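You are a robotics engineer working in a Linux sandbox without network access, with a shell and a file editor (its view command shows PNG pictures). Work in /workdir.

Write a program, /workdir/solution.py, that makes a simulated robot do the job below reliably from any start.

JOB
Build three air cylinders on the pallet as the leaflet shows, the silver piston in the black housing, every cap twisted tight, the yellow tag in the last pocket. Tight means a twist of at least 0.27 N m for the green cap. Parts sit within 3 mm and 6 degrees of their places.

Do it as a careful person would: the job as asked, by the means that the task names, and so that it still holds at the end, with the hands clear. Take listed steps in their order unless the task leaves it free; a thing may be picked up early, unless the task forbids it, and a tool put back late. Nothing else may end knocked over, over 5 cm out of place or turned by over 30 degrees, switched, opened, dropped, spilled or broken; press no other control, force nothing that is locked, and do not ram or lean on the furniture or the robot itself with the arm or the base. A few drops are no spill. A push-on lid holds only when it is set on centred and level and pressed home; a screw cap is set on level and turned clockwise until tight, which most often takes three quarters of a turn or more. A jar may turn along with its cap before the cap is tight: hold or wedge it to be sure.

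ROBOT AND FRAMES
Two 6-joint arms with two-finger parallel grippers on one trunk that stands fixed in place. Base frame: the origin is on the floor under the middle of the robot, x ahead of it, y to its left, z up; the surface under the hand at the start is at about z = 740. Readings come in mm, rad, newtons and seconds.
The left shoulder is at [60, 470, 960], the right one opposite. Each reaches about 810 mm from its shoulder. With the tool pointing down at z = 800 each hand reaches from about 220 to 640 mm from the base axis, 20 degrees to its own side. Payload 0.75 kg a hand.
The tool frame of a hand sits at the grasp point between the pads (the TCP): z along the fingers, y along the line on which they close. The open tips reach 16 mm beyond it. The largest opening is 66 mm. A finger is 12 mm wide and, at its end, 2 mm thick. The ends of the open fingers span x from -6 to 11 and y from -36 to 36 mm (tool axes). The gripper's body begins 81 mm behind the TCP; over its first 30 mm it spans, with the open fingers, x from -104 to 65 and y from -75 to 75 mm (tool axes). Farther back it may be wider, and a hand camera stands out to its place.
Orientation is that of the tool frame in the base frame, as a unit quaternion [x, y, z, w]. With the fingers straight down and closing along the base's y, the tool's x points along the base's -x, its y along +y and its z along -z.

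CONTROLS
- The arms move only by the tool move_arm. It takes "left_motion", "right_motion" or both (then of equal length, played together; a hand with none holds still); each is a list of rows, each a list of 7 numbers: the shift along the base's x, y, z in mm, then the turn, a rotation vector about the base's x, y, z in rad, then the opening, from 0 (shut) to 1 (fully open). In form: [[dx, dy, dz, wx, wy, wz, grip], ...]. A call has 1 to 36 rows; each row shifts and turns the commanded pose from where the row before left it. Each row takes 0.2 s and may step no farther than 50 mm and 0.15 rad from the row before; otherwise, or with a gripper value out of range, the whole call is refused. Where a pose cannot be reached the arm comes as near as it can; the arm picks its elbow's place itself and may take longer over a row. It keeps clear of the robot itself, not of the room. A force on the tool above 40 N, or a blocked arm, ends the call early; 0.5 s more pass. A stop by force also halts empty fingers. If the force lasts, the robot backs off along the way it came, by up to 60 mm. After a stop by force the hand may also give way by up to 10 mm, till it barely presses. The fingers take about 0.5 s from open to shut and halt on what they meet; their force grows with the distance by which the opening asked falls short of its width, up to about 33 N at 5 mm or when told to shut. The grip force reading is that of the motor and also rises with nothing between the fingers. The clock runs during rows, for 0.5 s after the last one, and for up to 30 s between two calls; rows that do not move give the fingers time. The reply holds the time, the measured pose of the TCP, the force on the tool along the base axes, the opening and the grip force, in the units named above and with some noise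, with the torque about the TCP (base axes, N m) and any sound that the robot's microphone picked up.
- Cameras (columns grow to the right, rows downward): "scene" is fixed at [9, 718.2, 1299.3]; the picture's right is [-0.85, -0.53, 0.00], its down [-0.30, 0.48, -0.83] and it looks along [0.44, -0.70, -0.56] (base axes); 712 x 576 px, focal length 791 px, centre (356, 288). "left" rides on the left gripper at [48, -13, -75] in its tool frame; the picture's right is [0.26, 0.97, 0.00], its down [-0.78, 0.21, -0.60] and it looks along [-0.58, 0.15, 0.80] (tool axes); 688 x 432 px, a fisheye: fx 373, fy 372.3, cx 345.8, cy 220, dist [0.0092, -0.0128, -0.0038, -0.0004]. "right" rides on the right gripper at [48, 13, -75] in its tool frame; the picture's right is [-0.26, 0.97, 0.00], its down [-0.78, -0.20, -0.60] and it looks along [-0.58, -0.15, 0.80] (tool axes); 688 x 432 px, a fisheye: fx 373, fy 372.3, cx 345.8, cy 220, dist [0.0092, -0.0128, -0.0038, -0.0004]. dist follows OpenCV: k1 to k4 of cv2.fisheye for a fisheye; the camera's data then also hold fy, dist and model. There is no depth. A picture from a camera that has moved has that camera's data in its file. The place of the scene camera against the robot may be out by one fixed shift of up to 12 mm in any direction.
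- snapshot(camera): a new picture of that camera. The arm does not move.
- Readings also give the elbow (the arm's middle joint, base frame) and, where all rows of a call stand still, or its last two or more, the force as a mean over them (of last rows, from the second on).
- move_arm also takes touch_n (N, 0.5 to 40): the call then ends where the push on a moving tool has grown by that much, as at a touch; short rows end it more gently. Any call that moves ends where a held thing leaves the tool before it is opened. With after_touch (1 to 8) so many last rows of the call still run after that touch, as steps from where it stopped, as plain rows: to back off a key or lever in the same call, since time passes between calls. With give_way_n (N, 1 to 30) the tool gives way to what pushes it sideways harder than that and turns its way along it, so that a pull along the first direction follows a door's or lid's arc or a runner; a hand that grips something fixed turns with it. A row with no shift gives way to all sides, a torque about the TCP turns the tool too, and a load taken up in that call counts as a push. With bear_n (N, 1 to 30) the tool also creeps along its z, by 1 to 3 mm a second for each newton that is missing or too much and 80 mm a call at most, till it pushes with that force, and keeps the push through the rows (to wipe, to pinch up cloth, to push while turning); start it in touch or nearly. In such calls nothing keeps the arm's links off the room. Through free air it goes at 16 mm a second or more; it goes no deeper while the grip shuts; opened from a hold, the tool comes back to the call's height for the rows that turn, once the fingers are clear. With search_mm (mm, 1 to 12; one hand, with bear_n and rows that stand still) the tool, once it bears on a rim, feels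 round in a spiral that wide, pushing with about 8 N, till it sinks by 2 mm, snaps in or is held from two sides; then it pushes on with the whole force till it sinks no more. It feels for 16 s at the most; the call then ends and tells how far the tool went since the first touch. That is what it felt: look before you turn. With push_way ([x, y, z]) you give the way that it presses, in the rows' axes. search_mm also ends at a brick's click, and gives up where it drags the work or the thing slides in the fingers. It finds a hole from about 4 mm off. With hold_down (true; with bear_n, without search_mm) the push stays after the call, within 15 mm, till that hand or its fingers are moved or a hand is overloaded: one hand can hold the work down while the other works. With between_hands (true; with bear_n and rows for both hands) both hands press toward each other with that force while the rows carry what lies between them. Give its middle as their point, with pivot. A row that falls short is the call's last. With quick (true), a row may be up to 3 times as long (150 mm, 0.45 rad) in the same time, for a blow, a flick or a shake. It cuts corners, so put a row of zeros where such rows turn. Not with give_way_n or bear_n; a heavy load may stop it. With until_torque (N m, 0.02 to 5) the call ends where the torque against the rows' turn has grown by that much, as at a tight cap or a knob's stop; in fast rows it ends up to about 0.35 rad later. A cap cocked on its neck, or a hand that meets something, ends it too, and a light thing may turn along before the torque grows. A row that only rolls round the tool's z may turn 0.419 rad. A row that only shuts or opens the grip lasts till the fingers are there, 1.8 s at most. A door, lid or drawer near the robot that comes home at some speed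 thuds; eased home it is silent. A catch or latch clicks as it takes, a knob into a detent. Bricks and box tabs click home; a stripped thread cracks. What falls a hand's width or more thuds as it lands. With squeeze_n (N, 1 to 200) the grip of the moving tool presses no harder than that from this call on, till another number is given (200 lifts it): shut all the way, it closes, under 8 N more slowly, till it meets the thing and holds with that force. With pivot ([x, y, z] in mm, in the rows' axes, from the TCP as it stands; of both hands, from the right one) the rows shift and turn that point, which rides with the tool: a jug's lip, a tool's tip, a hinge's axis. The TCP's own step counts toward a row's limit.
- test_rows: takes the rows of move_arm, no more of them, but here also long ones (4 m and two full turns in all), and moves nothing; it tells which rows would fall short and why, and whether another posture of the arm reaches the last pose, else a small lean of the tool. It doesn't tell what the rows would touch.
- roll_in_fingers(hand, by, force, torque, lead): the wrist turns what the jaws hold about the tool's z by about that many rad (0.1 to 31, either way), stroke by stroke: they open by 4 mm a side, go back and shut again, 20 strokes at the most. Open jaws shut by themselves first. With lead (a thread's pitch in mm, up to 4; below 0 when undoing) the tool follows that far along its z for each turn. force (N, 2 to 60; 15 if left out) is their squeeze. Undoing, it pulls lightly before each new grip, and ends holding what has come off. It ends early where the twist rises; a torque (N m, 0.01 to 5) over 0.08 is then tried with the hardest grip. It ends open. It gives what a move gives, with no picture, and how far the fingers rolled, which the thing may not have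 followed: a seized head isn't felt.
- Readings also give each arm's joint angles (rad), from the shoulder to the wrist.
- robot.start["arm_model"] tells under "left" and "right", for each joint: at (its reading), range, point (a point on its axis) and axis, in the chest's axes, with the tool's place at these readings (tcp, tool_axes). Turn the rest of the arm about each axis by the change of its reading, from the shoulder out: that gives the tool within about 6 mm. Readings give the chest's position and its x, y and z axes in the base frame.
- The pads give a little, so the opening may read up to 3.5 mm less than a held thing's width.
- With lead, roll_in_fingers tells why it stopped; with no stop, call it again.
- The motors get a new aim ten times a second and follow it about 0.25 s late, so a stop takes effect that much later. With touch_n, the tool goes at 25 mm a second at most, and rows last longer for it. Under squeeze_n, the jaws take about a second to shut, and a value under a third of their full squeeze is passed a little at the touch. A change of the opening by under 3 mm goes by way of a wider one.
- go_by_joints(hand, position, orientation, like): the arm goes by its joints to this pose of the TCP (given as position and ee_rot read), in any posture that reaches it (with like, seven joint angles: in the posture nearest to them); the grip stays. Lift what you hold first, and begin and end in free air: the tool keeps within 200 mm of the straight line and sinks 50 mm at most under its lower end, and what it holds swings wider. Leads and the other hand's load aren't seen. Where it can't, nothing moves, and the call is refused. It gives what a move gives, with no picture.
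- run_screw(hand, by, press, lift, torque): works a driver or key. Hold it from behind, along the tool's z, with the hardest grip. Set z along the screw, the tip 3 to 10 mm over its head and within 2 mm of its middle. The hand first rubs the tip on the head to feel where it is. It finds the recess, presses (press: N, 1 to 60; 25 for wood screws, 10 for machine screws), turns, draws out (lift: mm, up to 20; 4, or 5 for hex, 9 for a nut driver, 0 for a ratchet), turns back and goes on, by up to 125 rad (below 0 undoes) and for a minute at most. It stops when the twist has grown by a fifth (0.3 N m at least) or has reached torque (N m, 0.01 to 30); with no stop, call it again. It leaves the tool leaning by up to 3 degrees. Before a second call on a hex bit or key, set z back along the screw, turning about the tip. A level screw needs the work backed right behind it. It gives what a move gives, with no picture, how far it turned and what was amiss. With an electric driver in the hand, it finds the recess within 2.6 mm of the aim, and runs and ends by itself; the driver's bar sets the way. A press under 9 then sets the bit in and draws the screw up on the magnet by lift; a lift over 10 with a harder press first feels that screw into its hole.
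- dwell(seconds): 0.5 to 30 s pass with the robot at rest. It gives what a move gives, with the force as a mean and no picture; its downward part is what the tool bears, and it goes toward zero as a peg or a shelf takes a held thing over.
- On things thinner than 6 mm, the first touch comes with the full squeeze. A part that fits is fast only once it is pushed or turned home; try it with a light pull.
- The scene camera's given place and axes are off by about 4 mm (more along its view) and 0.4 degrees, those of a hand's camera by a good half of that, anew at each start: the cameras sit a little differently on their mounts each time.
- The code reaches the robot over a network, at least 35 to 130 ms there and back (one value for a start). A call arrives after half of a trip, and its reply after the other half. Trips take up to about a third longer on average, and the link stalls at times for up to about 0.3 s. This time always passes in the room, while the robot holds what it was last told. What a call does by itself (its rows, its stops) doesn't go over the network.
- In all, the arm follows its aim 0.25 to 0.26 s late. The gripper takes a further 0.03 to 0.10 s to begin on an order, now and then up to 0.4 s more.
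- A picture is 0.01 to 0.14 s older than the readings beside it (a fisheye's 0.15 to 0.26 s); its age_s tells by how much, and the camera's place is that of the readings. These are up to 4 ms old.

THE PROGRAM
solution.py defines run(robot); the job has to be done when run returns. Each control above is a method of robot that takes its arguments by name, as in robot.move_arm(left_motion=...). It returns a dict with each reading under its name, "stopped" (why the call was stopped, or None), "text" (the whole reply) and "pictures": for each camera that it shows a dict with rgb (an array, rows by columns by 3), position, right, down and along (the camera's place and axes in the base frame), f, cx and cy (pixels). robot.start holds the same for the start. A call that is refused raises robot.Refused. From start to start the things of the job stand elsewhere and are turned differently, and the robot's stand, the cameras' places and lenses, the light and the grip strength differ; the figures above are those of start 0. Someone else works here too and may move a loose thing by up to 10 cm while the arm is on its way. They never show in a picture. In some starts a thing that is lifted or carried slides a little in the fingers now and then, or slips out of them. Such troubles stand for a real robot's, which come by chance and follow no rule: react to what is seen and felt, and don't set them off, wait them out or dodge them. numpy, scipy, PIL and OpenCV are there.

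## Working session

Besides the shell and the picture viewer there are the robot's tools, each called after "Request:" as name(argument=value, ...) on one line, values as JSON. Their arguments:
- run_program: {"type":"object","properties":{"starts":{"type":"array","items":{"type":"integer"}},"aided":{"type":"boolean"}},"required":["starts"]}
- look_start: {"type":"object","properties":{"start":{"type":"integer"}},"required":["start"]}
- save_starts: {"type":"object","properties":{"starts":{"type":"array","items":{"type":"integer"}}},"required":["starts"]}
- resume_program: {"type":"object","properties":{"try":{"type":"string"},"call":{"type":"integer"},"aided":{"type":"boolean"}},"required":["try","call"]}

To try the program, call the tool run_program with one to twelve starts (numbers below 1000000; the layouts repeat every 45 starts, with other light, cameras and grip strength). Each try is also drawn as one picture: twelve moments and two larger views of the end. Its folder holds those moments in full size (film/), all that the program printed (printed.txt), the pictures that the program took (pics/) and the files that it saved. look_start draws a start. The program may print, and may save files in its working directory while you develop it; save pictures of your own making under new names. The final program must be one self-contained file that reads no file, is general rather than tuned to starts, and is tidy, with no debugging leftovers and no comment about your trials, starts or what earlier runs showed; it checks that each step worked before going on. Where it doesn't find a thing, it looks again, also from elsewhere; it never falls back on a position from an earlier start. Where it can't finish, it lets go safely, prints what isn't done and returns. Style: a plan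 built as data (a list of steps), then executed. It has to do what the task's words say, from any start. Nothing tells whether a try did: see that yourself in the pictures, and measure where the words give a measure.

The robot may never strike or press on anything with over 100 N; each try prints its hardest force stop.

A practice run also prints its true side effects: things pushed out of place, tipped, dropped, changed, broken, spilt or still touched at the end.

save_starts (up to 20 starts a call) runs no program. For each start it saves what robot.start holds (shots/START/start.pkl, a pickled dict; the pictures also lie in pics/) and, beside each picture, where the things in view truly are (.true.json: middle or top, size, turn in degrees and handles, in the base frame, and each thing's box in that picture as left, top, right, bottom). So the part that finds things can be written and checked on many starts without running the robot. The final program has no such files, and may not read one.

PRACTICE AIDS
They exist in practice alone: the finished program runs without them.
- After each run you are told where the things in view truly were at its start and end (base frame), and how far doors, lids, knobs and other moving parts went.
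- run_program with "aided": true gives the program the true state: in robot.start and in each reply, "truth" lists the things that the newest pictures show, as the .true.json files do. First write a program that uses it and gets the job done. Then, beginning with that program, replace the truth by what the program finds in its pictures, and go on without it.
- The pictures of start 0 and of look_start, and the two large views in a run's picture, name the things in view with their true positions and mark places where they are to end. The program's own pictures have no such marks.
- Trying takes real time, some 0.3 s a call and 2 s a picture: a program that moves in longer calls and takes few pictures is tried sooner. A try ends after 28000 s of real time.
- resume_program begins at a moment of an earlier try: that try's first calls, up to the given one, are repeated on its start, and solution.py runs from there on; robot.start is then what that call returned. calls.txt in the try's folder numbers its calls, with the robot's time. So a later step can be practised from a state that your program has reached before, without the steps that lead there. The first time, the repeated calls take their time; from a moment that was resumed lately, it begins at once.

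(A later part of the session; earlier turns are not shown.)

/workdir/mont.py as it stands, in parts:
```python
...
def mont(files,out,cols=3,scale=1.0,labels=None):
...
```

```bash
cd /workdir; cat src/i_planner.py
```

```text
# ---------------------------------------------------------------------------- choosing how to move a part

LEANS, LYING_LEANS = np.arange(-20, 41, 10) * DEG, np.arange(-50, 61, 10) * DEG
STEEP_LEANS, HEADINGS = LYING_LEANS[abs(LYING_LEANS) > 35 * DEG], np.arange(0, 360, 15) * DEG
FINE_LEANS, FINE_HEADINGS = np.arange(-25, 56, 5) * DEG, np.arange(0, 360, 5) * DEG
GAP = 9.0  # by how much the open fingers are wider than the part
DETOUR = 6.0  # the cost of setting a part down on the way
RIM = PALLET_TOP - POCKET_DEPTH + HOUSING_HEIGHT
NUDGE_HEIGHT = RIM + 3.5


def pinch_point(lean):
    """The point of the tips that meets the axis of a standing part: toward their lower corner if they lean."""
    return TIP + [3.5 * np.clip(lean / (30 * DEG), -1, 1), 0, 0]


def tool_at(point, heading, lean):
    axes = tool_axes(heading, lean)
    return pose(point - axes @ pinch_point(lean), axes)


def lowest_tip(tool):
    return carry(tool, FINGER_BODY[:4])[:, 2].min()


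def backed_off(tool, distance=30.0):
    """The pose drawn back along the fingers by this distance at least, and till they are above all parts."""
    return tool @ pose([0, 0, -max(distance, (LOOKOUT_HEIGHT - lowest_tip(tool)) / -tool[2, 2])])


@dataclass
class Grasp:
    """A pose of a hand round a part. Its cost is at least that of the arm's posture, and more for want of room."""
    bench: Bench
    blocks: np.ndarray
    arm: Arm
    tool: np.ndarray
    width: float
    entry: float = 0.0  # how far the tips come down beside the part
    extra: float = 0.0

    @property
    def lean(self):
        return heading_and_lean(self.tool)[1]

    def least(self):
        strain = self.arm.strain(self.tool)
        if strain > 25:
            return np.inf
        failures = sum(self.resembles(other) for other in self.bench.failures)
        return strain + self.extra + (self.lean / (28 * DEG)) ** 2 + 4 * failures

    def resembles(self, other):
        twist = twist_between(self.tool, other.tool)
        return other.arm is self.arm and norm(twist[:3]) < 25 and norm(twist[3:]) < 25 * DEG

    def drift(self):
        """Where the hand is, as seen from this pose, when the tips pass the part's top on their way down."""
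        return self.arm.hover(self.tool, self.entry)[:3, 3] - self.tool[:3, 3]

    @property
    def opening(self):
        return min(self.width + GAP + 2 * abs(self.drift @ self.tool[:3, 1]), MAX_OPENING)

    def cost(self):
        tools = [self.tool, shifted(self.tool, self.drift)] if self.entry else [self.tool]
        if self.tool[0, 2] > 0.1:
            tools += stretch(self.tool, backed_off(self.tool), 40)
        room = min(self.bench.clearance(self.arm, tool, self.opening, self.blocks) for tool in tools)
        return self.least + (max(7 - room, 0) / 2) ** 2 + 30 * max(0.5 - room, 0) if room > -4 else np.inf


@dataclass
class Move:
    """A part is taken, and put into its pocket or, if there is a spot, down on the table."""
    pick: Grasp = None
    put: Grasp = None
    spot: np.ndarray = None
    extra: float = 0.0

    @property
    def least(self):
        return self.pick.least + self.put.least + self.extra if self.pick else np.inf

    @property
    def cost(self):
        return self.pick.cost + self.put.cost + self.extra if self.pick else np.inf


def cheapest(options):
    best = Move()
    for option in sorted(options, key=lambda option: option.least):
        if option.least >= best.cost:
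            break
        if option.cost < best.cost:
            best = option
    return best


def possible(grasps):
    """Those of the grasps that can be made, the easiest first."""
    return sorted((grasp for grasp in grasps if grasp.least < np.inf and grasp.cost < np.inf),
                  key=lambda grasp: grasp.cost)


class Planner:
    """Finds the easiest next move on a part's way to its pocket."""

    def __init__(self, bench, part, pocket):
        self.bench, self.part, self.pocket, self.kind = bench, part, pocket, part.kind
        self.inertia = 1.0
        self.blocks = bench.blocks(but=[part, pocket] if part.level > PALLET_TOP else [part])
        foot = bench.pocket(pocket) + UP * (self.kind.seat + self.kind.drop)
        self.in_pocket = self.standing_grasps(foot, 0, bench.blocks(but=[part, pocket]))

    def standing_grasps(self, foot, entry, blocks, leans=LEANS, headings=HEADINGS):
        """For each arm and lean, the grasps at all headings."""
        point = foot + UP * (self.kind.height - self.kind.grip_depth)
        return [[Grasp(self.bench, blocks, arm, tool_at(point, heading, lean), self.kind.width, entry)
                 for heading in headings] for arm in self.bench.arms for lean in leans]

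    def lying_grasps(self, frame, level, leans, grips):
        """The grasps on the part as it lies or stands upside down, with the tips on its bed or well round it."""
        along, upturned = np.arctan2(frame[1, 2], frame[0, 2]), tilt_of(frame) > UPTURNED - 30 * DEG
        top = frame[2, 3] + self.kind.depth_under(-frame[:3, :3])
        for (height, width, askew), heading, lean in itertools.product(
                grips, HEADINGS if upturned else (along, along + np.pi), leans):
            axes = tool_axes(heading + askew, lean)
            tool = pose(carry(frame, UP * height) - axes @ (pinch_point(lean) if upturned else TIP), axes)
            if not upturned:
                tool = shifted(tool, axes[:, 2] * min((lowest_tip(tool) - level - 0.5) / np.cos(lean), 9))
            for arm in self.bench.arms:
                yield Grasp(self.bench, self.blocks, arm, tool, width, top - lowest_tip(tool))

    @staticmethod
    def pairings(picks, puts, turns=range(len(HEADINGS))):
        """The picks and puts by the same arm at the same lean, their headings one of these steps apart."""
        return [Move(pick, put_row[(k + step) % len(put_row)]) for pick_row, put_row in zip(picks, puts)
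                for k, pick in enumerate(pick_row) if pick.least < np.inf for step in turns]

    def from_present_posture(self, picks):
        """The picks, each dearer by how far the hand has to turn for it."""
        turns = ((pick, norm(pick.tool[:3, :3] - pick.arm.read[:3, :3]).max()) for pick in picks)
        return [replace(pick, extra=self.inertia * min(1.0, swing / (30 * DEG))) for pick, swing in turns]

    def spots(self):
        """Free spots on the table, each with the grasps there and the cost of going on from it."""
        spots = self.bench.free_spots(self.part)
        tables = [self.standing_grasps(spot, self.kind.grip_depth, self.blocks) for spot in spots]
        return sorted(((spot, table, DETOUR + cheapest(self.pairings(table, self.in_pocket)).cost)
                       for spot, table in zip(spots, tables)), key=lambda row: row[2])

    def next_move(self, direct=True, detours=True):
        """The fingers close square to the axis of a part that stands askew, and a cap is turned to meet its gaps."""
        if not self.part.upright:
            return self.move_lying() if detours else Move()
        picks = self.standing_grasps(self.part.frame[:3, 3], self.kind.grip_depth, self.blocks)
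        picks = [[replace(pick, extra=pick.extra + 400 * (pick.tool[:3, 1] @ self.part.frame[:3, 2]) ** 2)
                  for pick in self.from_present_posture(row)] for row in picks]
        turns = range(len(HEADINGS))
        if self.kind is CAP:
            first = round((self.bench.gaps(self.pocket) - yaw_of(self.part.frame)) / HEADINGS[1])
            turns = range(first, first + len(HEADINGS), len(HEADINGS) // 3)
        moves = [cheapest(self.pairings(picks, self.in_pocket, turns) if direct else [])]
        if detours and moves[0].cost > DETOUR + 3 and self.kind is not CYLINDER:
            moves += [replace(cheapest(self.pairings(picks, table)), spot=spot, extra=onward)
                      for spot, table, onward in self.spots]
            if cheapest(moves).cost > DETOUR + 10:
                picks = sum(self.standing_grasps(self.part.frame[:3, 3], self.kind.grip_depth, self.blocks,
                                                 FINE_LEANS, FINE_HEADINGS), [])
                for pick in possible(self.from_present_posture(picks))[:4]:
                    moves += [move for move, _ in self.set_downs(pick, pick.lean, 0)]
        return cheapest(moves)

    def set_downs(self, pick, lean, extra, count=5):
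        """The moves that set the part down at the best spots with this lean, each with the part's frame there."""
        held = inverse(pick.tool) @ self.part.frame
        for (spot, _, onward), heading in itertools.product(self.spots[:count], HEADINGS[::2]):
            frame = self.kind.resting(tool_axes(heading, lean) @ held[:3, :3], spot, TABLE)
            put = Grasp(self.bench, self.blocks, pick.arm, frame @ inverse(held), pick.width)
            if lowest_tip(put.tool) > TABLE - 1:
                yield Move(pick, put, spot, onward + extra), frame

    def crosswise(self, before):
        """The easiest grasp, low round the part on its housing, that closes across this earlier one."""
        foot = np.r_[self.bench.pocket(self.pocket)[:2], NUDGE_HEIGHT + self.kind.grip_depth - self.kind.height]
        grasps = sum(self.standing_grasps(foot, 0, self.blocks), [])
        best = cheapest(replace(grasp, extra=12 * (grasp.tool[:3, 1] @ before.tool[:3, 1]) ** 2) for grasp in grasps)
        return best if best.cost < np.inf else before

    def way_out(self, load):
        """The easiest move that sets down the part, which this load holds, as it now sits in the fingers."""
        self.part.frame = load.frame
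        pick = Grasp(self.bench, self.blocks, load.arm, load.arm.tool, load.width)
        leans = [pick.lean] + [lean for lean in FINE_LEANS if abs(lean - pick.lean) < self.kind.rights_itself]
        moves = [move for lean in leans for move, _ in self.set_downs(pick, lean, (lean - pick.lean) ** 2 * 20)]
        return min(moves, key=lambda move: move.put.cost + min(move.extra, 50), default=Move())

    def short_of_righted(self, lean, pick, frame):
        """How far the part, taken in this frame by this pick, is from its next posture on the way to standing once
        the hand has that lean. Up to 1 it will tip over into that posture."""
        kind = self.kind
        goal = max(tilt for tilt in kind.tilts + kind.fallen if tilt < kind.off_upright(frame) - 25 * DEG)
        reached = kind.off_upright(tool_axes(0, lean) @ pick.tool[:3, :3].T @ frame[:3, :3])
        return abs(reached - goal) / kind.rights_itself

    def steep_pick(self, frame):
        """The easiest grasp from which the hand can right the part if it lies like this on the table."""
        return cheapest(grasp for grasp in self.lying_grasps(frame, TABLE, STEEP_LEANS, self.kind.lying_grips[:1])
                        if min(self.short_of_righted(lean, grasp, frame) for lean in STEEP_LEANS) < 1)

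    def move_lying(self):
        """Rights the part or, where there is no room to take it steeply enough, lays it down elsewhere.

        A piston whose rod hangs over an edge is taken by its head.
        """
        kind = self.kind
        grips = [grip for grip in kind.lying_grips if grip[1] == 2 * kind.radius or not self.part.overhangs]
        picks = possible(self.from_present_posture(
            self.lying_grasps(self.part.frame, self.part.level, LYING_LEANS, grips)))
        moves = []
        for lean in LYING_LEANS:
            shorts = [(pick, self.short_of_righted(lean, pick, self.part.frame))
                      for pick in picks if pick.width == kind.width or not self.part.lying]
            for pick, short in [(pick, short) for pick, short in shorts if short < 1][:6]:
                moves += [move for move, _ in self.set_downs(pick, lean, 4 * short ** 2)]
        for pick in picks[:3]:
            if cheapest(moves).cost > pick.cost + 3 * DETOUR + 8:
                by_its_ends = abs(pick.tool[:3, 1] @ self.part.frame[:3, 2]) > 0.7
                for move, frame in self.set_downs(pick, 0 if by_its_ends else pick.lean, DETOUR + 9, None):
                    if move.put.cost < np.inf:
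                        moves.append(replace(move, extra=move.extra + self.steep_pick(kind.settled(frame, TABLE)).cost))
        return cheapest(moves)
```

```bash
cd /workdir; cat src/k_twist.py src/l_job.py
```

```text
# ---------------------------------------------------------------------------- tightening a cap

MEETING = np.array([340.0, 50.0, 900.0])  # where one hand holds a cylinder's foot for the other, y to its own side
SIDE_HEADING, SIDE_GRIP, SIDE_GRIP_HEIGHT = 97 * DEG, np.array([TIP[0], 0.0, 11.0]), 6.0
RIM_GRIP_DEPTH, CENTRING_HEIGHT, CARRYING_HEIGHT = 2.15, 20.5, 12.0
RUB_RADIUS, TWIST_STEP, TWIST_STEPS, RAMP_STEPS = 4.0, 4 * DEG, 33, 14
# Torques in N m: what the wrist takes to turn a free cap at the most, and how much more it takes
# once the cap draws down, while weak fingers slip on it, once it is tight and at its stop.
FREE_TORQUE, RAMP_TORQUE, SLIP_TORQUE, TIGHT_TORQUE, STOP_TORQUE = 0.18, 0.09, 0.19, 0.275, 0.42


class Twister:
    """Tightens the cap of a lifted cylinder: the other hand holds the housing, which would turn along in its pocket."""

    def __init__(self, handler, pocket, housing):
        self.handler, self.bench, self.load = handler, handler.bench, handler.load
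        self.pocket, self.housing = pocket, housing
        self.arm, self.helper = self.load.arm, self.load.arm.other
        self.proud = np.clip(self.load.part.frame[2, 3] - self.load.part.level, 0, PROUD)
        self.hold = self.carrying = None
        self.free = FREE_TORQUE
        self.turned = self.caught = False  # whether the cap has ever turned freely, and has resisted in the last twist
        self.ramp = 0  # in how many steps the cap has drawn down
        self.peaks = []  # the three highest torques that it has borne since
        self.jams = 0  # how often it has come to a sudden stop, as it does if the fingers also hold the housing

    def present(self):
        """Holds the cylinder out in the middle, with the fingers closing crosswise to the helper's."""
        foot = MEETING * [1, self.arm.side, 1]
        axes = tool_axes(self.arm.side * (SIDE_HEADING - np.pi / 2), heading_and_lean(self.arm.tool)[1])
        self.carrying = self.load.upright_at(foot, pose(foot, axes))
        self.bench.travel(self.arm, self.carrying)

    def hold_housing(self, attempt):
        helper, axes = self.helper, tool_axes(self.arm.side * SIDE_HEADING, np.pi / 2)
        frame = shifted(self.load.frame, -self.proud * UP)

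        def tool(back):
            return pose(carry(frame, UP * SIDE_GRIP_HEIGHT) - axes @ (SIDE_GRIP + [0, 0, back]), axes)

        self.load.feel()
        helper.set_opening(62)
        if not attempt:
            self.bench.travel(helper, tool(80), rest=0, alone=False)
        for back, doubt, reaches in ((50 + 15 * attempt, 5, (28, 22, 15, 10, 6, 4, 3)), (25, 1.5, (8, 5, 3, 2.5))):
            helper.move(tool(back), step=10, rest=1)
            view = self.bench.look(helper)
            dev.keep('side', view, kind=self.housing.name, frame=frame)  #DBG
            fit = refit(view, self.housing, frame, doubt, doubt, 0.015, reaches)
            dev.log(dev.n(), ' side', fit.matched, fit.shown, twist_between(frame, fit.frame) * [1, 1, 1, 57, 57, 57])  #DBG
            if fit.share < 0.4:
                raise Setback(f"the {helper.name} hand does not make out the housing")
            frame = fit.frame
        helper.move(tool(0), step=7)
        target = carry(tool(0), SIDE_GRIP)
        helper.line_up(SIDE_GRIP, target, 1.2, by=ELBOW, tries=4)
        helper.relax()
        dev.log(dev.n(), ' side error', carry(helper.tool, SIDE_GRIP) - target, 'proud %.1f' % self.proud)  #DBG
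        helper.set_opening(0)
        hold = Load(helper, self.load.part, inverse(helper.tool) @ shifted(self.load.frame, -self.proud * UP),
                    self.load.width)
        hold.feel()
        self.hold = self.handler.load = hold

    def see_cap(self):
        """The frame of a cylinder whose cap is where the hand sees the cap. Notes it if the cylinder has slid down."""
        view = self.bench.look(self.arm)
        dev.keep('cap', view, kind='cylinder', frame=self.hold.frame)  #DBG
        fits = [locate_capped(view, shifted(self.hold.frame, -slide * UP), 8) for slide in (0, 6, 12)]
        fit = max(fits, key=lambda fit: fit.share + 0.05 * (fit is fits[0]))
        if fit.share < 0.5:
            raise Setback("the cap is not to be seen")
        if fit.frame[2, 3] < self.hold.frame[2, 3] - 3:
            dev.log(dev.n(), ' SUNK', fit.frame[2, 3] - self.hold.frame[2, 3])  #DBG
            self.hold.held = inverse(self.helper.tool) @ shifted(fit.frame, -self.proud / 2 * UP)
        return fit.frame

    def take_anew(self, axes, target_at, tolerance):
        """Lets go of the cylinder that the helper holds, and pinches it with these axes at a point found by its cap."""
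        arm, point = self.arm, pinch_point(heading_and_lean(axes)[1])
        arm.relax()
        arm.set_opening(52)
        self.hold.feel()
        above = carry(self.hold.frame, UP * (CYLINDER_HEIGHT + PROUD + 7))
        arm.move(shifted(arm.tool, UP * max(above[2] - lowest_tip(arm.tool), 0)), step=5)
        arm.move(pose(above + 2 * UP - axes @ point, axes), rest=1)
        cap = self.see_cap()
        arm.move(pose(target_at(cap) - axes @ point, axes), step=4)
        for _ in range(6):
            arm.line_up(point, target_at(cap), 0.8 * tolerance, by=ELBOW, tries=5)
            arm.relax()
            cap = self.see_cap()
            dev.log(dev.n(), ' regrip error', carry(arm.tool, point) - target_at(cap))  #DBG
            if (abs(carry(arm.tool, point) - target_at(cap)) < [2 * tolerance, 2 * tolerance, tolerance]).all():
                break
        arm.set_opening(0)
        self.load.held = inverse(arm.tool) @ cap
        self.load.held[1, 3] -= carry(inverse(arm.tool), target_at(cap))[1]
        dev.log(dev.n(), ' shut %.1f' % arm.opening)  #DBG
        self.load.feel()

    def along_axis(self, heading):
        return turn(np.cross(UP, self.hold.frame[:3, 2])) @ tool_axes(heading, 0)

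    def take_both(self, axes, height):
        """Pinches cap and housing together. They are equally wide, so the flat pads centre one on the other."""
        self.take_anew(axes, lambda cap: np.r_[cap[:2, 3], self.hold.frame[2, 3] + height], 1.3)

    def twist(self, press):
        """Presses on the cap, rubs it round into its seat and turns it clockwise, till it stops or the fingers slip.

        Slipping fingers soon lever the cylinder out of the helper's. Returns the rise of the torque in the last steps.
        """
        arm, torques = self.arm, []
        pressed = shifted(arm.tool, -press * UP)
        arm.move(pressed, step=2, trust=0)
        if not self.caught:
            rub = [shifted(pressed, RUB_RADIUS * rot_z(k * 45 * DEG)[:, 0] - UP * k / 8) for k in range(12)]
            arm.move(*rub, shifted(pressed, -2 * UP), step=3, trust=0)
            dev.log(dev.n(), ' rubbed', twist_between(pressed, arm.tool)[:3], arm.force); dev.peek(arm); dev.log('  peek', dev.theta(self.hold.frame[:3, 3] + 20 * UP))  #DBG
        for step in range(TWIST_STEPS + RAMP_STEPS):
            arm.send([arm.command @ pose(TIP, rot_z(TWIST_STEP)) @ pose(-TIP)])
            torques.append(-arm.moment @ arm.read[:3, 2])
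            free = min(np.median(torques[:6]), self.free)
            rise = np.array(torques[-RAMP_STEPS:]) - free
            if (rise[-1] > STOP_TORQUE or np.sum(rise > SLIP_TORQUE) >= (4 if self.peaks else 7)
                    or (step >= TWIST_STEPS and rise[-3:].mean() < RAMP_TORQUE)
                    or (step == 3 and not self.turned and rise.min() > 0)):
                break
        self.turned |= free < FREE_TORQUE
        self.caught = rise[-3:].mean() > RAMP_TORQUE or not self.turned
        self.free = min(free + 0.03, self.free)  # the next twist may begin under load, in a slightly other posture
        dev.log(dev.n(), ' TWIST', *['%.0f' % (100 * t) for t in torques], 'free %.2f' % free, dev.sound())  #DBG
        return rise

    def turn_home(self, attempt):
        """Twists the cap till it is tight. One that has not taken twice is centred on the housing first."""
        if attempt > 1 and not self.caught:
            for swing in (np.pi / 2, np.pi):
                self.take_both(self.along_axis(self.arm.side * (SIDE_HEADING - swing)), CENTRING_HEIGHT)
        depth = RIM_GRIP_DEPTH - 0.2 * self.jams
        self.take_anew(self.along_axis(self.arm.bearing(self.hold.frame[:3, 3]) + 60 * DEG),
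                       lambda cap: carry(cap, UP * (CYLINDER_HEIGHT - depth)), 0.6)
        rise = self.twist(press=3 + attempt)
        if not self.caught:
            raise Setback("the cap turns but does not take")
        self.ramp += self.turned * np.sum((rise > RAMP_TORQUE) & (rise < TIGHT_TORQUE))
        if self.ramp + self.jams < 3:
            self.jams += 1
            raise Setback("the cap has stopped without growing tighter first")
        self.peaks = sorted([*self.peaks, *rise])[-3:]
        if rise[-1] < STOP_TORQUE and np.mean(self.peaks) < TIGHT_TORQUE:
            raise Setback("the fingers slip on the cap before it is tight")
        self.bench.tight.add(self.pocket)

    def hand_back(self):
        """Takes the cylinder back from the helper. The hand that is then empty withdraws."""
        try:
            if self.hold:
                persist(lambda attempt: self.take_both(self.carrying[:3, :3], CARRYING_HEIGHT), 4)
                self.handler.load = self.load
        finally:
            empty = self.handler.load.arm.other
            empty.relax()
            empty.set_opening(62)
            empty.move(empty.tool @ pose([0, 0, -80]), step=10)
            self.bench.park(empty)

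    def tighten(self):
        self.present()
        try:
            persist(self.hold_housing, 3)
            persist(self.turn_home, 6)
        finally:
            self.hand_back()


# ---------------------------------------------------------------------------- the job

@dataclass(frozen=True)
class Step:
    action: str
    kind: Kind
    pocket: str

    def __str__(self):
        return f"{self.action} the {self.kind.name} ({self.pocket} pocket)"


CYLINDERS = {"back left": (RED_HOUSING, BLACK_PISTON, SPRING),
             "back right": (BLACK_HOUSING, SILVER_PISTON, SPRING),
             "front right": (SILVER_HOUSING, BLACK_PISTON, SPRING)}
PLAN = ([Step("fit", kinds[layer], pocket) for layer in range(3) for pocket, kinds in CYLINDERS.items()]
        + [step for pocket in CYLINDERS for step in (Step("fit", CAP, pocket), Step("tighten", CYLINDER, pocket))]
        + [Step("fit", TAG, "front left")])
TRIES, NUDGES = 8, 4


def repair(pocket):
    """The steps that put a cylinder together again after it has fallen apart."""
    shell, *inner = CYLINDERS[pocket]
    return ([Step("clear", kind, pocket) for kind in (CAP, *inner)] + [Step("fit", shell, pocket)]
            + [Step("refit", kind, pocket) for kind in inner] + [Step("fit", CAP, pocket)])


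class Builder:
    """Carries out the steps of the plan and checks each."""

    def __init__(self, robot):
        self.bench = Bench(robot, [step.kind for step in PLAN if step.action == "fit"])
        self.handler = Handler(self.bench)
        self.left = list(PLAN)

    def choose(self, kind, pocket):
        """The planner for that loose part of this kind which is the easiest to fit, or is already over the pocket."""
        planners = [Planner(self.bench, part, pocket) for part in self.bench.loose if part.kind is kind]
        return min(planners, default=None,
                   key=lambda planner: (planner.part.level <= PALLET_TOP, planner.next_move(detours=False).cost))

    def take(self, kind, planner, direct=True):
        """Takes up the planner's part and returns the move to go on with. Where that fails, looks over the table."""
        move = planner and self.handler.approach(planner, direct)
        if not (move and self.handler.pick(planner.part, move.pick)):
            self.bench.look_again([kind], planner and planner.part)
            raise Setback(f"no {kind.name} could be taken where one had been seen")
        return move

    def fetch(self, kind, pocket):
        """Takes a part of this kind into a hand that can put it into the pocket. Returns the grasp for that."""
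        planner = self.choose(kind, pocket)
        for _ in range(5):
            move = self.take(kind, planner)
            if move.spot is None:
                return move.put
            self.handler.set_down(move.put, move.spot)
            planner = Planner(self.bench, planner.part, pocket)
        raise Setback(f"the {kind.name} does not come within reach")

    def put_in(self, kind, pocket, put):
        """Puts the held part into its place and looks whether it sits. One that should fall in is helped along."""
        bench = self.bench
        self.handler.insert(put, pocket)
        part = Part(kind, pose(bench.pocket(pocket) + kind.mouth * UP), PALLET_TOP + kind.mouth)
        nudges = NUDGES if kind.drop else 0
        while not bench.inspect(put.arm, kind, pocket):
            dev.log('RESULT', False, dev.near(bench.pocket(pocket) + 10 * UP, 45))  #DBG
            if not nudges:
                bench.loose.append(part)
                raise Setback(f"the {kind.name} does not sit in its place")
            put, nudges = Planner(bench, part, pocket).crosswise(put), nudges - 1
            self.handler.nudge(put, part, pocket)
        dev.log('RESULT', True, dev.near(bench.pocket(pocket) + 10 * UP, 45))  #DBG
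        bench.note_fitted(kind, pocket)

    def fit(self, kind, pocket):
        self.put_in(kind, pocket, self.fetch(kind, pocket))

    def refit(self, kind, pocket):
        """Fits the part unless it has stayed in its housing."""
        if self.bench.inspect(self.bench.working, kind, pocket):
            self.bench.note_fitted(kind, pocket)
        else:
            self.fit(kind, pocket)

    def clear(self, kind, pocket):
        """Moves a part of this kind that has fallen on the pallet to the table."""
        for part in [part for part in self.bench.loose if part.kind is kind and part.level > PEG_TOP and part.believed]:
            move = self.take(kind, Planner(self.bench, part, pocket), direct=False)
            self.handler.set_down(move.put, move.spot)

    def tighten(self, kind, pocket):
        """Lifts the cylinder out, tightens its cap between both hands and puts it back."""
        bench = self.bench
        if bench.filled[pocket]:
            bench.note_lifted(pocket)
        elif pocket not in bench.tight and not any(part.kind is kind and part.believed for part in bench.loose):
            self.left[:0] = repair(pocket)
            bench.note_apart([*CYLINDERS[pocket], CAP])
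            raise Setback("it has fallen apart")
        put = self.fetch(kind, pocket)
        if pocket not in bench.tight:
            Twister(self.handler, pocket, CYLINDERS[pocket][0]).tighten()
        self.put_in(kind, pocket, put)

    def recover(self):
        """Sets down what is still held, or looks where it has fallen."""
        bench, load = self.bench, self.handler.load
        if load and load.is_held:
            move = Planner(bench, load.part, self.left[0].pocket).way_out(load)
            if move.put is None:
                raise Setback(f"there is no room to set the {load.part.kind.name} down")
            self.handler.set_down(move.put, move.spot)
        elif load:
            self.handler.load = None
            bench.travel(load.arm, load.arm.raised(load.arm.tool, TRAVEL_HEIGHT))
            bench.look_again([load.part.kind])

    def work(self):
        """Surveys the bench and carries out the steps that are left, till one has failed too often."""
        persist(self.bench.survey, 3)
        setbacks = collections.Counter()
        while self.left and setbacks[self.left[0]] < TRIES:
            step = self.left[0]
            dev.log('=====', step, dev.clock())  #DBG
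            try:
                getattr(self, step.action)(step.kind, step.pocket)
                self.left.pop(0)
            except Setback as reason:
                print(f"{step}: {reason}")
                dev.log(dev.n(), 'SETBACK', reason)  #DBG
                setbacks[step] += 1
                self.bench.failures += [self.handler.tried] if self.handler.tried else []
                persist(lambda attempt: self.recover(), 4)

    def withdraw(self):
        """Leaves both hands empty and clear of the work, about where they were at first."""
        self.recover()
        for arm in self.bench.arms:
            self.bench.park(arm)
        for arm in self.bench.arms:
            self.bench.travel(arm, arm.home, alone=False)


def run(robot):
    robot = dev.start(robot)  #DBG
    builder = Builder(robot)
    dev.prepare(builder)  #DBG
    for stage in (builder.work, builder.withdraw):
        try:
            stage()
        except (Setback, robot.Refused) as reason:
            print(reason)
    for step in builder.left:
        print("not done:", step)
    dev.log('GAVE UP' if builder.left else 'done', dev.clock())  #DBG
```

```bash
cd /workdir; ls runs | tail -30; cat runs/054*1038*/printed.txt; ls runs/054*1038*; ls runs/054*1038*/pics | wc -l; wc -l runs/054*1038*/calls.txt
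```

```text
048_start1026
048_start1027
050_start0
050_start1024
050_start124
050_start169
050_start34
050_start45
050_start79
050_start90
051_start0
051_start1024
051_start124
051_start34
051_start45
051_start79
052_start1024
053_start1024
054_start1028
054_start1029
054_start1030
054_start1031
054_start1032
054_start1033
054_start1034
054_start1035
054_start1036
054_start1037
054_start1038
054_start1039
fit the silver housing (front right pocket): no silver housing could be taken where one had been seen
the cap turns but does not take; trying again
the cap turns but does not take; trying again
the cap turns but does not take; trying again
the cap turns but does not take; trying again
the cap is not to be seen; trying again
the cap is not to be seen; trying again
the cap is not to be seen; trying again
the cap is not to be seen; trying again
the cap is not to be seen; trying again
the cap is not to be seen; trying again
tighten the cylinder (front right pocket): the cap is not to be seen
tighten the cylinder (front right pocket): no cylinder could be taken where one had been seen
tighten the cylinder (front right pocket): it has fallen apart
the cap turns but does not take; trying again
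calls.txt
film
film.png
pics
printed.txt
solution.py
384
1175 runs/054_start1038/calls.txt
```

```bash
cd /workdir; cat src/h_bench.py
```

```text
# Where each hand takes the pictures of a survey: x, y to its own side, heading to its own side and lean in degrees.
SURVEY = {"left": [(250, 280, -15, -10), (380, 280, -5, -10), (500, 220, -45, -5),
                   (400, 100, -10, -10), (250, 110, 5, -10)],
          "right": [(250, 210, -15, -10), (380, 210, -5, -10), (500, 150, -45, -5),
                    (400, 40, -10, -10), (250, 50, 5, -10)]}
SURVEY_HEIGHT, TRAVEL_HEIGHT, LOOKOUT_HEIGHT = 940.0, 838.0, 812.0


class Bench:
    """The robot's two arms and all that is known about the things in front of it."""

    def __init__(self, robot, kinds):
        self.arms = [Arm(robot, "right"), Arm(robot, "left")]
        self.arms[0].other, self.arms[1].other = self.arms[::-1]
        self.calibration = Calibration(self.arms)
        self.wanted = list(kinds)
        self.loose, self.holders, self.cloth = [], [], []
        self.filled = {pocket: [] for pocket in POCKETS}
        self.ledges = {pocket: (0.0, 0.0) for pocket in POCKETS}  # how clearly they showed, and their yaw there
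        self.leaflet = self.area = None
        self.parked, self.tight, self.misses, self.failures = set(), set(), [], []

    # ---- what is where

    def note_fitted(self, kind, pocket):
        self.wanted.remove(kind)
        self.filled[pocket].append(kind)
        self.loose = [part for part in self.loose if part.kind in self.wanted]

    def note_lifted(self, pocket):
        """From now on, what is in the pocket counts as one loose cylinder."""
        self.filled[pocket], self.ledges[pocket] = [], (0.0, 0.0)
        self.wanted.append(CYLINDER)
        self.loose.append(Part(CYLINDER, pose(self.pocket(pocket) + CYLINDER.seat * UP), PALLET_TOP + CYLINDER.seat))

    def note_apart(self, kinds):
        """Looks for these parts in place of the loose cylinder."""
        self.wanted = [kind for kind in self.wanted if kind is not CYLINDER] + kinds
        self.loose = [part for part in self.loose if part.kind in self.wanted]
        self.look_again(kinds)

    # ---- room

    @property
    def pallet(self):
        return self.calibration.pallet

    @property
    def pallet_block(self):
        return Block(self.pallet[:3, 3], PALLET_TOP, PALLET_CORNER, PALLET_HALF, yaw_of(self.pallet))

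    @property
    def screens(self):
        return [*self.holders, self.pallet_block, UNDER_TABLE]

    def pocket(self, name):
        return carry(self.pallet, [*POCKETS[name], 0])

    def gaps(self, pocket):
        """The yaw of the gaps between the ledges of the housing in this pocket, up to a third of a turn."""
        return yaw_of(self.pallet) + self.ledges[pocket][1] + THIRD / 2

    def top_in(self, pocket):
        return PALLET_TOP + max([kind.seat + kind.height for kind in self.filled[pocket]], default=0)

    def blocks(self, but=()):
        """All that is in the way, but for these parts and for what stands in these pockets."""
        runners = replace(self.pallet_block, top=RUNNERS_TOP, radius=0.0, half=RUNNERS_HALF)
        blocks = [TRUNK, self.pallet_block, runners, *self.holders, *self.cloth]
        blocks += [Block(holder.centre, PEG_TOP, 4, np.where(holder.half > 40, holder.half - 15, 0), holder.yaw)
                   for holder in self.holders]
        blocks += [Block(self.pocket(name), self.top_in(name), RADIUS) for name in POCKETS
                   if self.filled[name] and name not in but]
        for part in self.loose:
            if part not in but:
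                size = part.kind.radius if part.upright else np.hypot(part.kind.radius, part.kind.height / 2)
                blocks.append(Block(part.middle, 2 * part.middle[2] - part.level + 4 * (not part.upright), size + 1))
        return np.array([block.row for block in blocks])

    def clearance(self, arm, tool, opening, blocks):
        """How near the hand comes to anything, less an allowance that grows toward its wrist."""
        local = hand_points(arm.side, round(opening))
        points, behind = carry(tool, local), TIP[2] - local[:, 2]
        room = np.maximum((points - self.leaflet[:3, 3]) @ self.leaflet[:3, 2], points[:, 2] - LEAFLET_TOP) - 4
        room = np.where(behind > 35, np.minimum(room, points[:, 2] - TABLE), room)
        near = blocks[distances(points[::8], blocks).min(0) < 50]
        if len(near):
            low = points[:, 2] < near[:, -1].max() + 15
            room[low] = np.minimum(room[low], distances(points[low], near).min(1))
        return np.min(room - np.minimum(0.05 * behind, 5))

    def free_spots(self, part, count=9):
        """Places on the bare table, well apart, at which this part can be set down."""
        cells = MAP[::6, ::6].reshape(-1, 2)
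        room = beside(cells[:, None], *self.blocks([part]).T[:-1]).min(1)
        room = np.minimum(room, -(cells - self.leaflet[:2, 3]) @ unit(self.leaflet[:2, 1]) - 15) - part.kind.radius
        room[(cells @ self.area[:, :2].T + self.area[:, 2]).max(1) > -part.kind.radius] = 0
        liking = np.where(room > 12, np.minimum(room, 50) - 0.04 * norm(cells - [350, 0]), -np.inf)
        spots = []
        while len(spots) < count and liking.max() > -np.inf:
            spots.append(np.r_[cells[np.argmax(liking)], TABLE])
            liking[norm(cells - spots[-1][:2]) < 55] = -np.inf
        return spots

    # ---- getting about

    def travel(self, arm, goal, rest=1, alone=True):
        """Takes the hand up, over everything and down to the goal, once the other hand is out of the way."""
        if alone:
            self.park(arm.other)
        self.parked.discard(arm)
        for height, bow in ((0, 0), (30, 30), (70, 70)):
            up, across, down = arm.route(goal, TRAVEL_HEIGHT + height, bow)
            rooms = (self.clearance(arm, arm.forward(joints), MAX_OPENING, np.array([TRUNK.row])) for joints in across)
            if self.leaflet is None or all(room > 4 for room in rooms):
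                break
        path = [arm.backward(arm.read)]
        for joints in up + across + down:
            if abs(joints - path[-1]).max() > 1e-4:
                path.append(joints)
        if path[1:]:
            arm.follow(path[1:], rest)

    @property
    def working(self):
        return min(self.arms, key=lambda arm: arm in self.parked)

    def park(self, arm):
        if arm not in self.parked:
            self.travel(arm, pose([270, 400 * arm.side, 1000], tool_axes(-15 * DEG * arm.side, 0)), rest=0, alone=False)
            self.parked.add(arm)

    # ---- looking

    def look(self, arm):
        view = arm.look()
        self.calibration.follow(view)
        view.screens = self.screens
        return view

    def see_pallet(self, view, least=30):
        """Corrects the pallet's pose and the arm's errors by what the view shows of the pallet."""
        bare = copy.copy(view)
        bare.screens = []
        for name in POCKETS:
            if self.filled[name]:
                bare.hide(self.pocket(name) + np.r_[ring(RADIUS, 0), ring(RADIUS, self.top_in(name) - PALLET_TOP)], 3)
        empty = [name for name in POCKETS if not self.filled[name]]
        fit = self.calibration.learn(bare, pallet_outline(empty), least=least)
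        view.camera = bare.camera
        return fit

    def see_pocket(self, view, pocket):
        """The middle of the pocket, or that of the housing in it, at the level of the pallet's top."""
        self.calibration.loosen_pallet(0.5, 0.3 * DEG)
        dev.keep('pocket', view, pocket=pocket, pallet=self.pallet, filled={k: [x.name for x in v] for k, v in self.filled.items()})  #DBG
        seen = self.see_pallet(view)
        kind = (self.filled[pocket] + [POCKET])[0]
        fit = locate(view, kind, pose(self.pocket(pocket) + kind.seat * UP), 4 if seen and kind is POCKET else 12,
                     0.4 if seen else 1.0, 0.003)
        middle = fit.frame[:3, 3] - kind.seat * UP
        dev.log('  pocket', seen and (seen.matched, seen.shown), fit.matched, fit.shown, middle - self.pocket(pocket), self.calibration.state[:3] * [1, 1, 57.3])  #DBG
        if fit.matched < 20 or fit.share < 0.3:
            if seen and kind is POCKET:
                return self.pocket(pocket)
            raise Setback(f"the {pocket} pocket is not to be seen")
        self.calibration.follow_pallet(self.pocket(pocket), middle)
        return middle

    def sits(self, view, kind, pocket):
        """Whether the view shows the part in its place; a cap may stand proud. Also notes the housing's ledges."""
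        bare, outer = copy.copy(view), self.filled[pocket][0] if kind.drop else kind
        bare.hide(self.pocket(pocket) + np.r_[ring(RADIUS, 0), ring(RADIUS, CYLINDER_HEIGHT + PROUD)], 3)
        self.calibration.loosen_pallet(0.5, 0.3 * DEG)
        self.see_pallet(bare)
        view.camera = bare.camera
        expected = pose(self.pocket(pocket) + outer.seat * UP)
        fit = locate(view, outer, expected, 10, 1.5, 0.06 if kind is CAP else 0.03, (0, PROUD))
        off, coloured = twist_between(expected, fit.frame), 1.0
        if kind.drop:
            shifts = np.mgrid[-2.5:2.6:0.5, -2.5:2.6:0.5, 0:1].reshape(3, -1).T
            crown = view.project(carry(fit.frame, kind.crown + UP * (kind.seat - outer.seat)))
            colours = sample(view.colour, crown + view.drift(fit.frame[:3, 3], shifts))
            coloured = kind.colour.covers(colours).mean(1).max()
        if outer.height == HOUSING_HEIGHT:
            yaw, clear = turn_of_marks(view, fit.frame, 16.3, HOUSING_HEIGHT, 11)
            self.ledges[pocket] = max(self.ledges[pocket], (clear, yaw - yaw_of(self.pallet)))
        dev.log(dev.n(), ' check', kind.name, fit.matched, fit.shown, off * [1, 1, 1, 57, 57, 57], '%.2f' % coloured, dev.theta(expected[:3, 3]) if kind in (CAP, CYLINDER) else dev.near(expected[:3, 3], 35))  #DBG
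        dev.keep('check', view, kind=kind.name, outer=outer.name, expected=expected, frame=fit.frame)  #DBG
        aside, higher, tilt = (7, PROUD + 2.5, 11 * DEG) if kind is CAP else (10 if kind.drop else 5, 2.2, 3.5 * DEG)
        return (fit.share > 0.4 and norm(off[:2]) < aside and off[2] < higher and norm(off[3:5]) < tilt
                and coloured > 0.7 and not (kind.drop and covers_tube(view, kind, fit.frame)))

    def inspect(self, arm, kind, pocket):
        """Whether the part sits in its place, as the hand sees it from where it is and then from above.

        A spring that leans toward the camera looks seated, so it takes two views to be sure of one.
        """
        needed = 1 + (kind is SPRING) - self.sits(self.look(arm), kind, pocket)
        eye = (arm.tool @ arm.mount)[:3, 3]
        others = [(hand, tool) for hand, tool in self.overheads(self.pocket(pocket) + UP * HOUSING_HEIGHT)
                  if norm((tool @ hand.mount)[:3, 3] - eye) > 35][:3]
        while 0 < needed <= len(others):
            arm, tool = others.pop(0)
            self.travel(arm, tool)
            needed -= self.sits(self.look(arm), kind, pocket)
        return needed == 0

    def overheads(self, target):
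        """Hands with poses from which their cameras look steeply down on the target, the easiest first."""
        above, options, blocks = np.r_[target[:2], max(target[2] + 35, LOOKOUT_HEIGHT)], [], self.blocks()
        for arm, swing in itertools.product(self.arms, (0, -40, 40, -80, 80)):
            tools = [pose(above - axes @ (TIP + [-5, 0, 0]), axes)
                     for axes in (tool_axes(arm.bearing(target) + swing * DEG, lean * DEG) for lean in (0, 10, 20, 30))]
            options += [(arm, tool) for tool in sorted(tools, key=arm.strain)
                        if arm.strain(tool) < 25 and self.clearance(arm, tool, 66, blocks) > 2][:1]
        return sorted(options, key=lambda row: row[0].strain(row[1]))

    def vantage(self, view, swing):
        """A pose from which the hand that took this view sees the most of the pallet."""
        arm, probe, centre = view.arm, copy.copy(view), self.pallet[:3, 3]
        points = carry(self.pallet, pallet_outline(POCKETS)[:, 0])
        heading = arm.bearing(centre) + swing

        def worth(tool):
            probe.camera = tool @ arm.mount
            if tool[0, 3] < 235 or arm.strain(tool) > 8:
                return -1
            away = probe.eye - centre
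            return probe.shows(probe.project(points), 25).mean() * away[2] / norm(away) ** 1.5

        return max((pose([*(centre - back * rot_z(heading)[:, 0])[:2], height], tool_axes(heading, lean * DEG))
                    for back in range(20, 280, 20) for height in (880, 910) for lean in (-10, 0, 10, 20)), key=worth)

    def find_pallet(self, views):
        """Finds the pallet in the views, then looks at it closely with each hand. Returns these further views."""
        score, guess = spot_pallet(views, 18)
        if score < 3:
            raise Setback("the pallet is not to be seen")
        self.calibration.set_pallet(guess, 15, 5 * DEG)
        closer = []
        for arm in self.arms[::-1]:
            for swing in (25, -25, 0, 45):
                self.travel(arm, self.vantage(next(view for view in views if view.arm is arm), swing * DEG))
                view = arm.look()
                self.calibration.follow(view)
                score, start = spot_pallet([view], 4, self.pallet)
                if score > 1.5 and self.calibration.learn(view, pallet_outline(POCKETS, label=False), start):
                    closer.append(view)
                dev.log('vantage', arm.name, score, len(closer), self.calibration.state[:3])  #DBG
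                if sum(view.arm is arm for view in closer) == 2:
                    break
            else:
                raise Setback(f"the {arm.name} hand does not make out the pallet")
        for view in views + closer:
            view.arm.place(view)
        turned = self.pallet @ pose([0, 0, 0], rot_z(np.pi))
        if print_on_label(views + closer, turned) > print_on_label(views + closer, self.pallet):
            self.calibration.state[2] += np.pi
        return closer

    def overviews(self, count):
        """Pictures of the whole table by both hands, from slightly other places for each count."""
        views, offset = [], 22 * rot_z(2.4 * count)[:2, 0] * bool(count)
        for arm in self.arms:
            arm.want_opening(MAX_OPENING)
            for x, y, heading, lean in SURVEY[arm.name]:
                self.travel(arm, pose([x + offset[0], arm.side * y + offset[1], SURVEY_HEIGHT],
                                      tool_axes(arm.side * heading * DEG, lean * DEG)))
                views.append(arm.look())
        return views

    def settle(self, views, closer=()):
        """Learns from the views what they show of the pallet, and places them all by what is then known."""
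        for view in views:
            self.calibration.follow(view)
            self.see_pallet(view, least=40)
        self.calibration.forget_passing([*views, *closer])

    def note_parts(self, views, kinds):
        """Notes anew where the parts of these kinds lie."""
        for view in views:
            view.hide(carry(self.leaflet, box_corners((-320, 320), (0, LEAFLET_LENGTH), (0, 1))), 2)
            view.hide(carry(self.pallet, pallet_outline([])[:, 0] * [1.1, 1, 1]), 4)
            view.screens = self.screens
        self.loose = [part for part in self.loose if part.kind not in kinds]
        for kind in sorted(set(kinds), key=lambda kind: (-kind.radius, -kind.least_score, kind.name)):
            parts, count = [], self.wanted.count(kind)
            for tilts in (kind.tilts, kind.fallen):
                if tilts and sum(part.believed for part in parts) < count:
                    parts += self.search(views, kind, tilts, count + 5)
            parts.sort(key=lambda part: -part.score)
            self.loose += [part for k, part in enumerate(parts)
                           if all(norm(part.middle - other.middle) > 1.7 * kind.radius for other in parts[:k])][:count]
        dev.log('loose', *[f'\n  {p.kind.name} {p.middle} tilt {tilt_of(p.frame) / DEG:.0f} {p.score:.2f}' for p in self.loose if p.kind in kinds])  #DBG

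    def note_area(self):
        """Notes the sides of the area that is sure to be table, since things stand all round it."""
        points = [carry(self.pallet, ring(100, 0))]
        points += [carry(part.frame, part.kind.rims) for part in self.loose if part.upright and part.score > 0.4]
        points += [carry(pose([*holder.centre, TABLE], rot_z(holder.yaw)),
                         box_corners(*np.outer([*holder.half, 0], [-1, 1]))) for holder in self.holders]
        self.area = ConvexHull(np.concatenate(points)[:, :2]).equations

    def survey(self, attempt):
        """Makes out the fingers, the pallet, the leaflet, the holders and the parts."""
        views = self.overviews(attempt)
        for arm in self.arms:
            arm.find_fingers([view for view in views if view.arm is arm])
        closer = self.find_pallet(views)
        self.settle(views, closer)
        views += closer
        self.leaflet = find_leaflet(views, self.pallet)
        for view in views:
            view.hide(carry(self.leaflet, box_corners((-320, 320), (0, LEAFLET_LENGTH), (0, 1))), 2)
        self.holders, self.cloth = find_holders(views), find_cloth(views)
        self.note_parts(views, self.wanted)
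        self.note_area()

    def look_again(self, kinds, missed=None):
        """Looks over the table for the parts of these kinds, after one has fallen or was not at its place."""
        self.misses.append(missed)
        views = self.overviews(len(self.misses))
        self.calibration.loosen_pallet(1, 0.5 * DEG)
        self.settle(views)
        self.note_parts(views, kinds)

    def levels_at(self, place, kind):
        """The heights on which a part near this place may rest.

        What was missed there as a cylinder may be a cap on a housing, and a piston may hang with its rod in a gap.
        """
        off_holder = min([holder.aside(place) for holder in self.holders], default=99)
        off_pallet = self.pallet_block.aside(place)
        missed = [miss for miss in self.misses if miss and norm(miss.middle[:2] - place) < RADIUS]
        housings = [miss.level + HOUSING_HEIGHT for miss in missed if miss.kind is CYLINDER and kind is CAP]
        gaps = [IN_GAP for miss in missed if miss.kind is kind and kind in PISTONS and miss.level <= TABLE]
        return ([TABLE] * int(off_holder > -10 and off_pallet > -12) + [PALLET_TOP] * int(off_pallet < 3)
                + [PEG_TOP if kind is CAP else HOLDER_TOP] * int(off_holder < 4) + housings[-1:] + gaps[:1])

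    def search(self, views, kind, tilts, count):
        """The parts of this kind that the views show at these tilts, where no other thing is known to be.

        What has been missed at a close look counts for less.
        """
        heights, allowed = np.full(MAP.shape[:2], TABLE), (MAP - self.leaflet[:2, 3]) @ self.leaflet[:2, 1] < 0
        for block in self.holders + [self.pallet_block]:
            heights[block.aside(MAP) < 0] = block.top
        taken = [Block(self.pocket(name), 0, RADIUS + 4) for name in POCKETS if self.filled[name]]
        taken += [Block(part.middle, 0, part.kind.radius + 3) for part in self.loose
                  if part.kind is not kind and part.score > 0.4]
        allowed &= TRUNK.aside(MAP) > 8
        for block in taken:
            allowed &= block.aside(MAP) > 0
        found = []
        for place in likely_places(views, kind, heights, allowed, count):
            levels = self.levels_at(place, kind)
            spot = np.r_[place, levels[0] + kind.height / 2]
            near = [view for view in sorted(views, key=lambda view: norm(spot - view.eye))
                    if view.shows(view.project(spot), 8) and norm(spot - view.eye) < 2 * (view.eye - spot)[2]][:4]
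            if near:
                part = Part(kind, None, TABLE, -np.inf)
                for level in levels:
                    postures = kind.postures(place, level, tilts, spins=1)
                    score, frame = best_frame(near, kind, postures, 4 if kind is SPRING else 11)
                    score *= UNLIKELY if level == IN_GAP else 1
                    if score > part.score:
                        part = Part(kind, frame, level, score)
                if part.believed and all(block.aside(part.middle) > 0 for block in taken):
                    part.score *= 0.6 ** sum(miss.kind is kind and norm(miss.middle - part.middle) < 12
                                             for miss in self.misses if miss)
                    found.append(part)
        return found
```

```bash
cd /workdir; grep -n -i "thud\|sound\|left the\|leaves" runs/054_start1038/calls.txt | cut -c1-250 | head; sed -n 700,712p runs/054_start1038/calls.txt | cut -c1-220; cat mont.py; ls runs/054_start1038/pics | tr '\n' ' ' | cut -c1-6000
```

```text
700 1055.4 s move_arm
701 1057.2 s move_arm
702 1058.0 s move_arm
703 1058.0 s snapshot
704 1060.0 s move_arm
705 1060.8 s move_arm
706 1060.9 s snapshot
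707 1062.5 s move_arm
708 1063.8 s move_arm
709 1070.4 s move_arm
710 1071.2 s move_arm
711 1072.0 s move_arm
712 1072.7 s move_arm
import sys,cv2,numpy as np
def mont(files,out,cols=3,scale=1.0,labels=None):
    ims=[]
    for i,f in enumerate(files):
        im=cv2.imread(f) if isinstance(f,str) else f.copy()
        if scale!=1: im=cv2.resize(im,None,fx=scale,fy=scale,interpolation=cv2.INTER_AREA if scale<1 else cv2.INTER_CUBIC)
        if labels: cv2.putText(im,str(labels[i]),(5,18),0,0.6,(0,255,255),2)
        ims.append(im)
    h=max(i.shape[0] for i in ims); w=max(i.shape[1] for i in ims)
    rows=(len(ims)+cols-1)//cols
    M=np.zeros((rows*h,cols*w,3),np.uint8)
    for i,im in enumerate(ims):
        M[i//cols*h:i//cols*h+im.shape[0],i%cols*w:i%cols*w+im.shape[1]]=im
    cv2.imwrite(out,M)
def crop(f,cx,cy,r,k=5,gain=1.0,gamma=1.0):
    im=cv2.imread(f) if isinstance(f,str) else f
    im=cv2.copyMakeBorder(im,r,r,r,r,cv2.BORDER_CONSTANT)[int(cy):int(cy)+2*r,int(cx):int(cx)+2*r]
    im=cv2.resize(im,None,fx=k,fy=k,interpolation=cv2.INTER_CUBIC)
    return np.clip(255*(im/255*gain)**gamma,0,255).astype(np.uint8)
000_left.json 000_left.png 000_right.json 000_right.png 000_scene.json 000_scene.png 003_right.json 003_right.png 006_right.json 006_right.png 008_right.json 008_right.png 011_right.json 011_right.png 013_right.json 013_right.png 017_left.json 017_left.png 019_left.json 019_left.png 022_left.json 022_left.png 024_left.json 024_left.png 026_left.json 026_left.png 029_left.json 029_left.png 031_left.json 031_left.png 035_right.json 035_right.png 038_right.json 038_right.png 042_left.json 042_left.png 045_left.json 045_left.png 053_left.json 053_left.png 067_left.json 067_left.png 071_right.json 071_right.png 073_right.json 073_right.png 082_right.json 082_right.png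 094_right.json 094_right.png 097_right.json 097_right.png 099_right.json 099_right.png 1002_right.json 1002_right.png 1004_right.json 1004_right.png 1011_right.json 1011_right.png 101_right.json 101_right.png 1028_right.json 1028_right.png 1029_right.json 1029_right.png 1030_right.json 1030_right.png 1032_right.json 1032_right.png 1034_right.json 1034_right.png 1036_right.json 1036_right.png 103_right.json 103_right.png 1044_right.json 1044_right.png 1054_right.json 1054_right.png 1056_right.json 1056_right.png 1058_right.json 1058_right.png 1069_left.json 1069_left.png 106_right.json 106_right.png 1071_left.json 1071_left.png 1081_right.json 1081_right.png 1089_right.json 1089_right.png 108_right.json 108_right.png 1096_right.json 1096_right.png 1103_right.json 1103_right.png 111_left.json 111_left.png 1146_right.json 1146_right.png 114_left.json 114_left.png 1154_right.json 1154_right.png 116_left.json 116_left.png 1181_right.json 1181_right.png 1189_right.json 1189_right.png 118_left.json 118_left.png 1197_right.json 1197_right.png 120_left.json 120_left.png 1210_right.json 1210_right.png 1213_left.json 1213_left.png 1215_left.json 1215_left.png 1222_left.json 1222_left.png 1234_left.json 1234_left.png 124_right.json 124_right.png 126_right.json 126_right.png 137_right.json 137_right.png 147_right.json 147_right.png 149_right.json 149_right.png 151_right.json 151_right.png 159_right.json 159_right.png 172_right.json 172_right.png 176_right.json 176_right.png 178_right.json 178_right.png 185_right.json 185_right.png 195_right.json 195_right.png 198_right.json 198_right.png 200_right.json 200_right.png 208_right.json 208_right.png 220_right.json 220_right.png 223_right.json 223_right.png 225_right.json 225_right.png 232_right.json 232_right.png 243_right.json 243_right.png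 245_right.json 245_right.png 247_right.json 247_right.png 249_right.json 249_right.png 258_right.json 258_right.png 269_right.json 269_right.png 271_right.json 271_right.png 273_right.json 273_right.png 275_right.json 275_right.png 291_right.json 291_right.png 293_right.json 293_right.png 297_left.json 297_left.png 299_left.json 299_left.png 307_left.json 307_left.png 324_left.json 324_left.png 328_right.json 328_right.png 331_left.json 331_left.png 333_left.json 333_left.png 339_left.json 339_left.png 350_left.json 350_left.png 352_left.json 352_left.png 354_left.json 354_left.png 366_right.json 366_right.png 368_right.json 368_right.png 376_left.json 376_left.png 384_left.json 384_left.png 409_left.json 409_left.png 414_left.json 414_left.png 421_left.json 421_left.png 431_left.json 431_left.png 435_right.json 435_right.png 438_left.json 438_left.png 440_left.json 440_left.png 456_left.json 456_left.png 471_left.json 471_left.png 475_right.json 475_right.png 477_right.json 477_right.png 487_left.json 487_left.png 489_left.json 489_left.png 498_right.json 498_right.png 506_right.json 506_right.png 549_right.json 549_right.png 555_right.json 555_right.png 598_right.json 598_right.png 601_right.json 601_right.png 608_right.json 608_right.png 614_right.json 614_right.png 620_right.json 620_right.png 628_right.json 628_right.png 632_right.json 632_right.png 659_right.json 659_right.png 663_right.json 663_right.png 670_right.json 670_right.png 681_right.json 681_right.png 684_left.json 684_left.png 686_left.json 686_left.png 688_left.json 688_left.png 694_left.json 694_left.png 706_left.json 706_left.png 710_right.json 710_right.png 712_right.json 712_right.png 723_left.json 723_left.png 725_left.json 725_left.png 733_right.json 733_right.png 742_right.json 742_right.png 749_right.json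 749_right.png 756_right.json 756_right.png 759_right.json 759_right.png 802_right.json 802_right.png 810_right.json 810_right.png 853_right.json 853_right.png 861_right.json 861_right.png 867_right.json 867_right.png 875_right.json 875_right.png 880_right.json 880_right.png 885_right.json 885_right.png 890_right.json 890_right.png 896_right.json 896_right.png 901_right.json 901_right.png 906_right.json 906_right.png 911_right.json 911_right.png 917_left.json 917_left.png 927_right.json 927_right.png 929_right.json 929_right.png 931_right.json 931_right.png 933_right.json 933_right.png 935_right.json 935_right.png 937_right.json 937_right.png 940_left.json 940_left.png 942_left.json 942_left.png 945_left.json 945_left.png 947_left.json 947_left.png 949_left.json 949_left.png 952_right.json 952_right.png 954_right.json 954_right.png 956_right.json 956_right.png 958_right.json 958_right.png 960_right.json 960_right.png 963_left.json 963_left.png 965_left.json 965_left.png 967_left.json 967_left.png 969_left.json 969_left.png 971_left.json 971_left.png 974_right.json 974_right.png 978_left.json 978_left.png 981_right.json 981_right.png 983_right.json 983_right.png 993_right.json 993_right.png 
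```

```bash
cd /workdir; python -c "
from mont import *
import glob
ns=[694,706,712,723,725,733,742,756,759,802,810,853,861,867,875,880,885,917]
fs=[glob.glob(f'runs/054_start1038/pics/{n}_*.png')[0] for n in ns]
mont(fs,'v/a.png',4,0.62,ns)"
```

```text
(no output)
```

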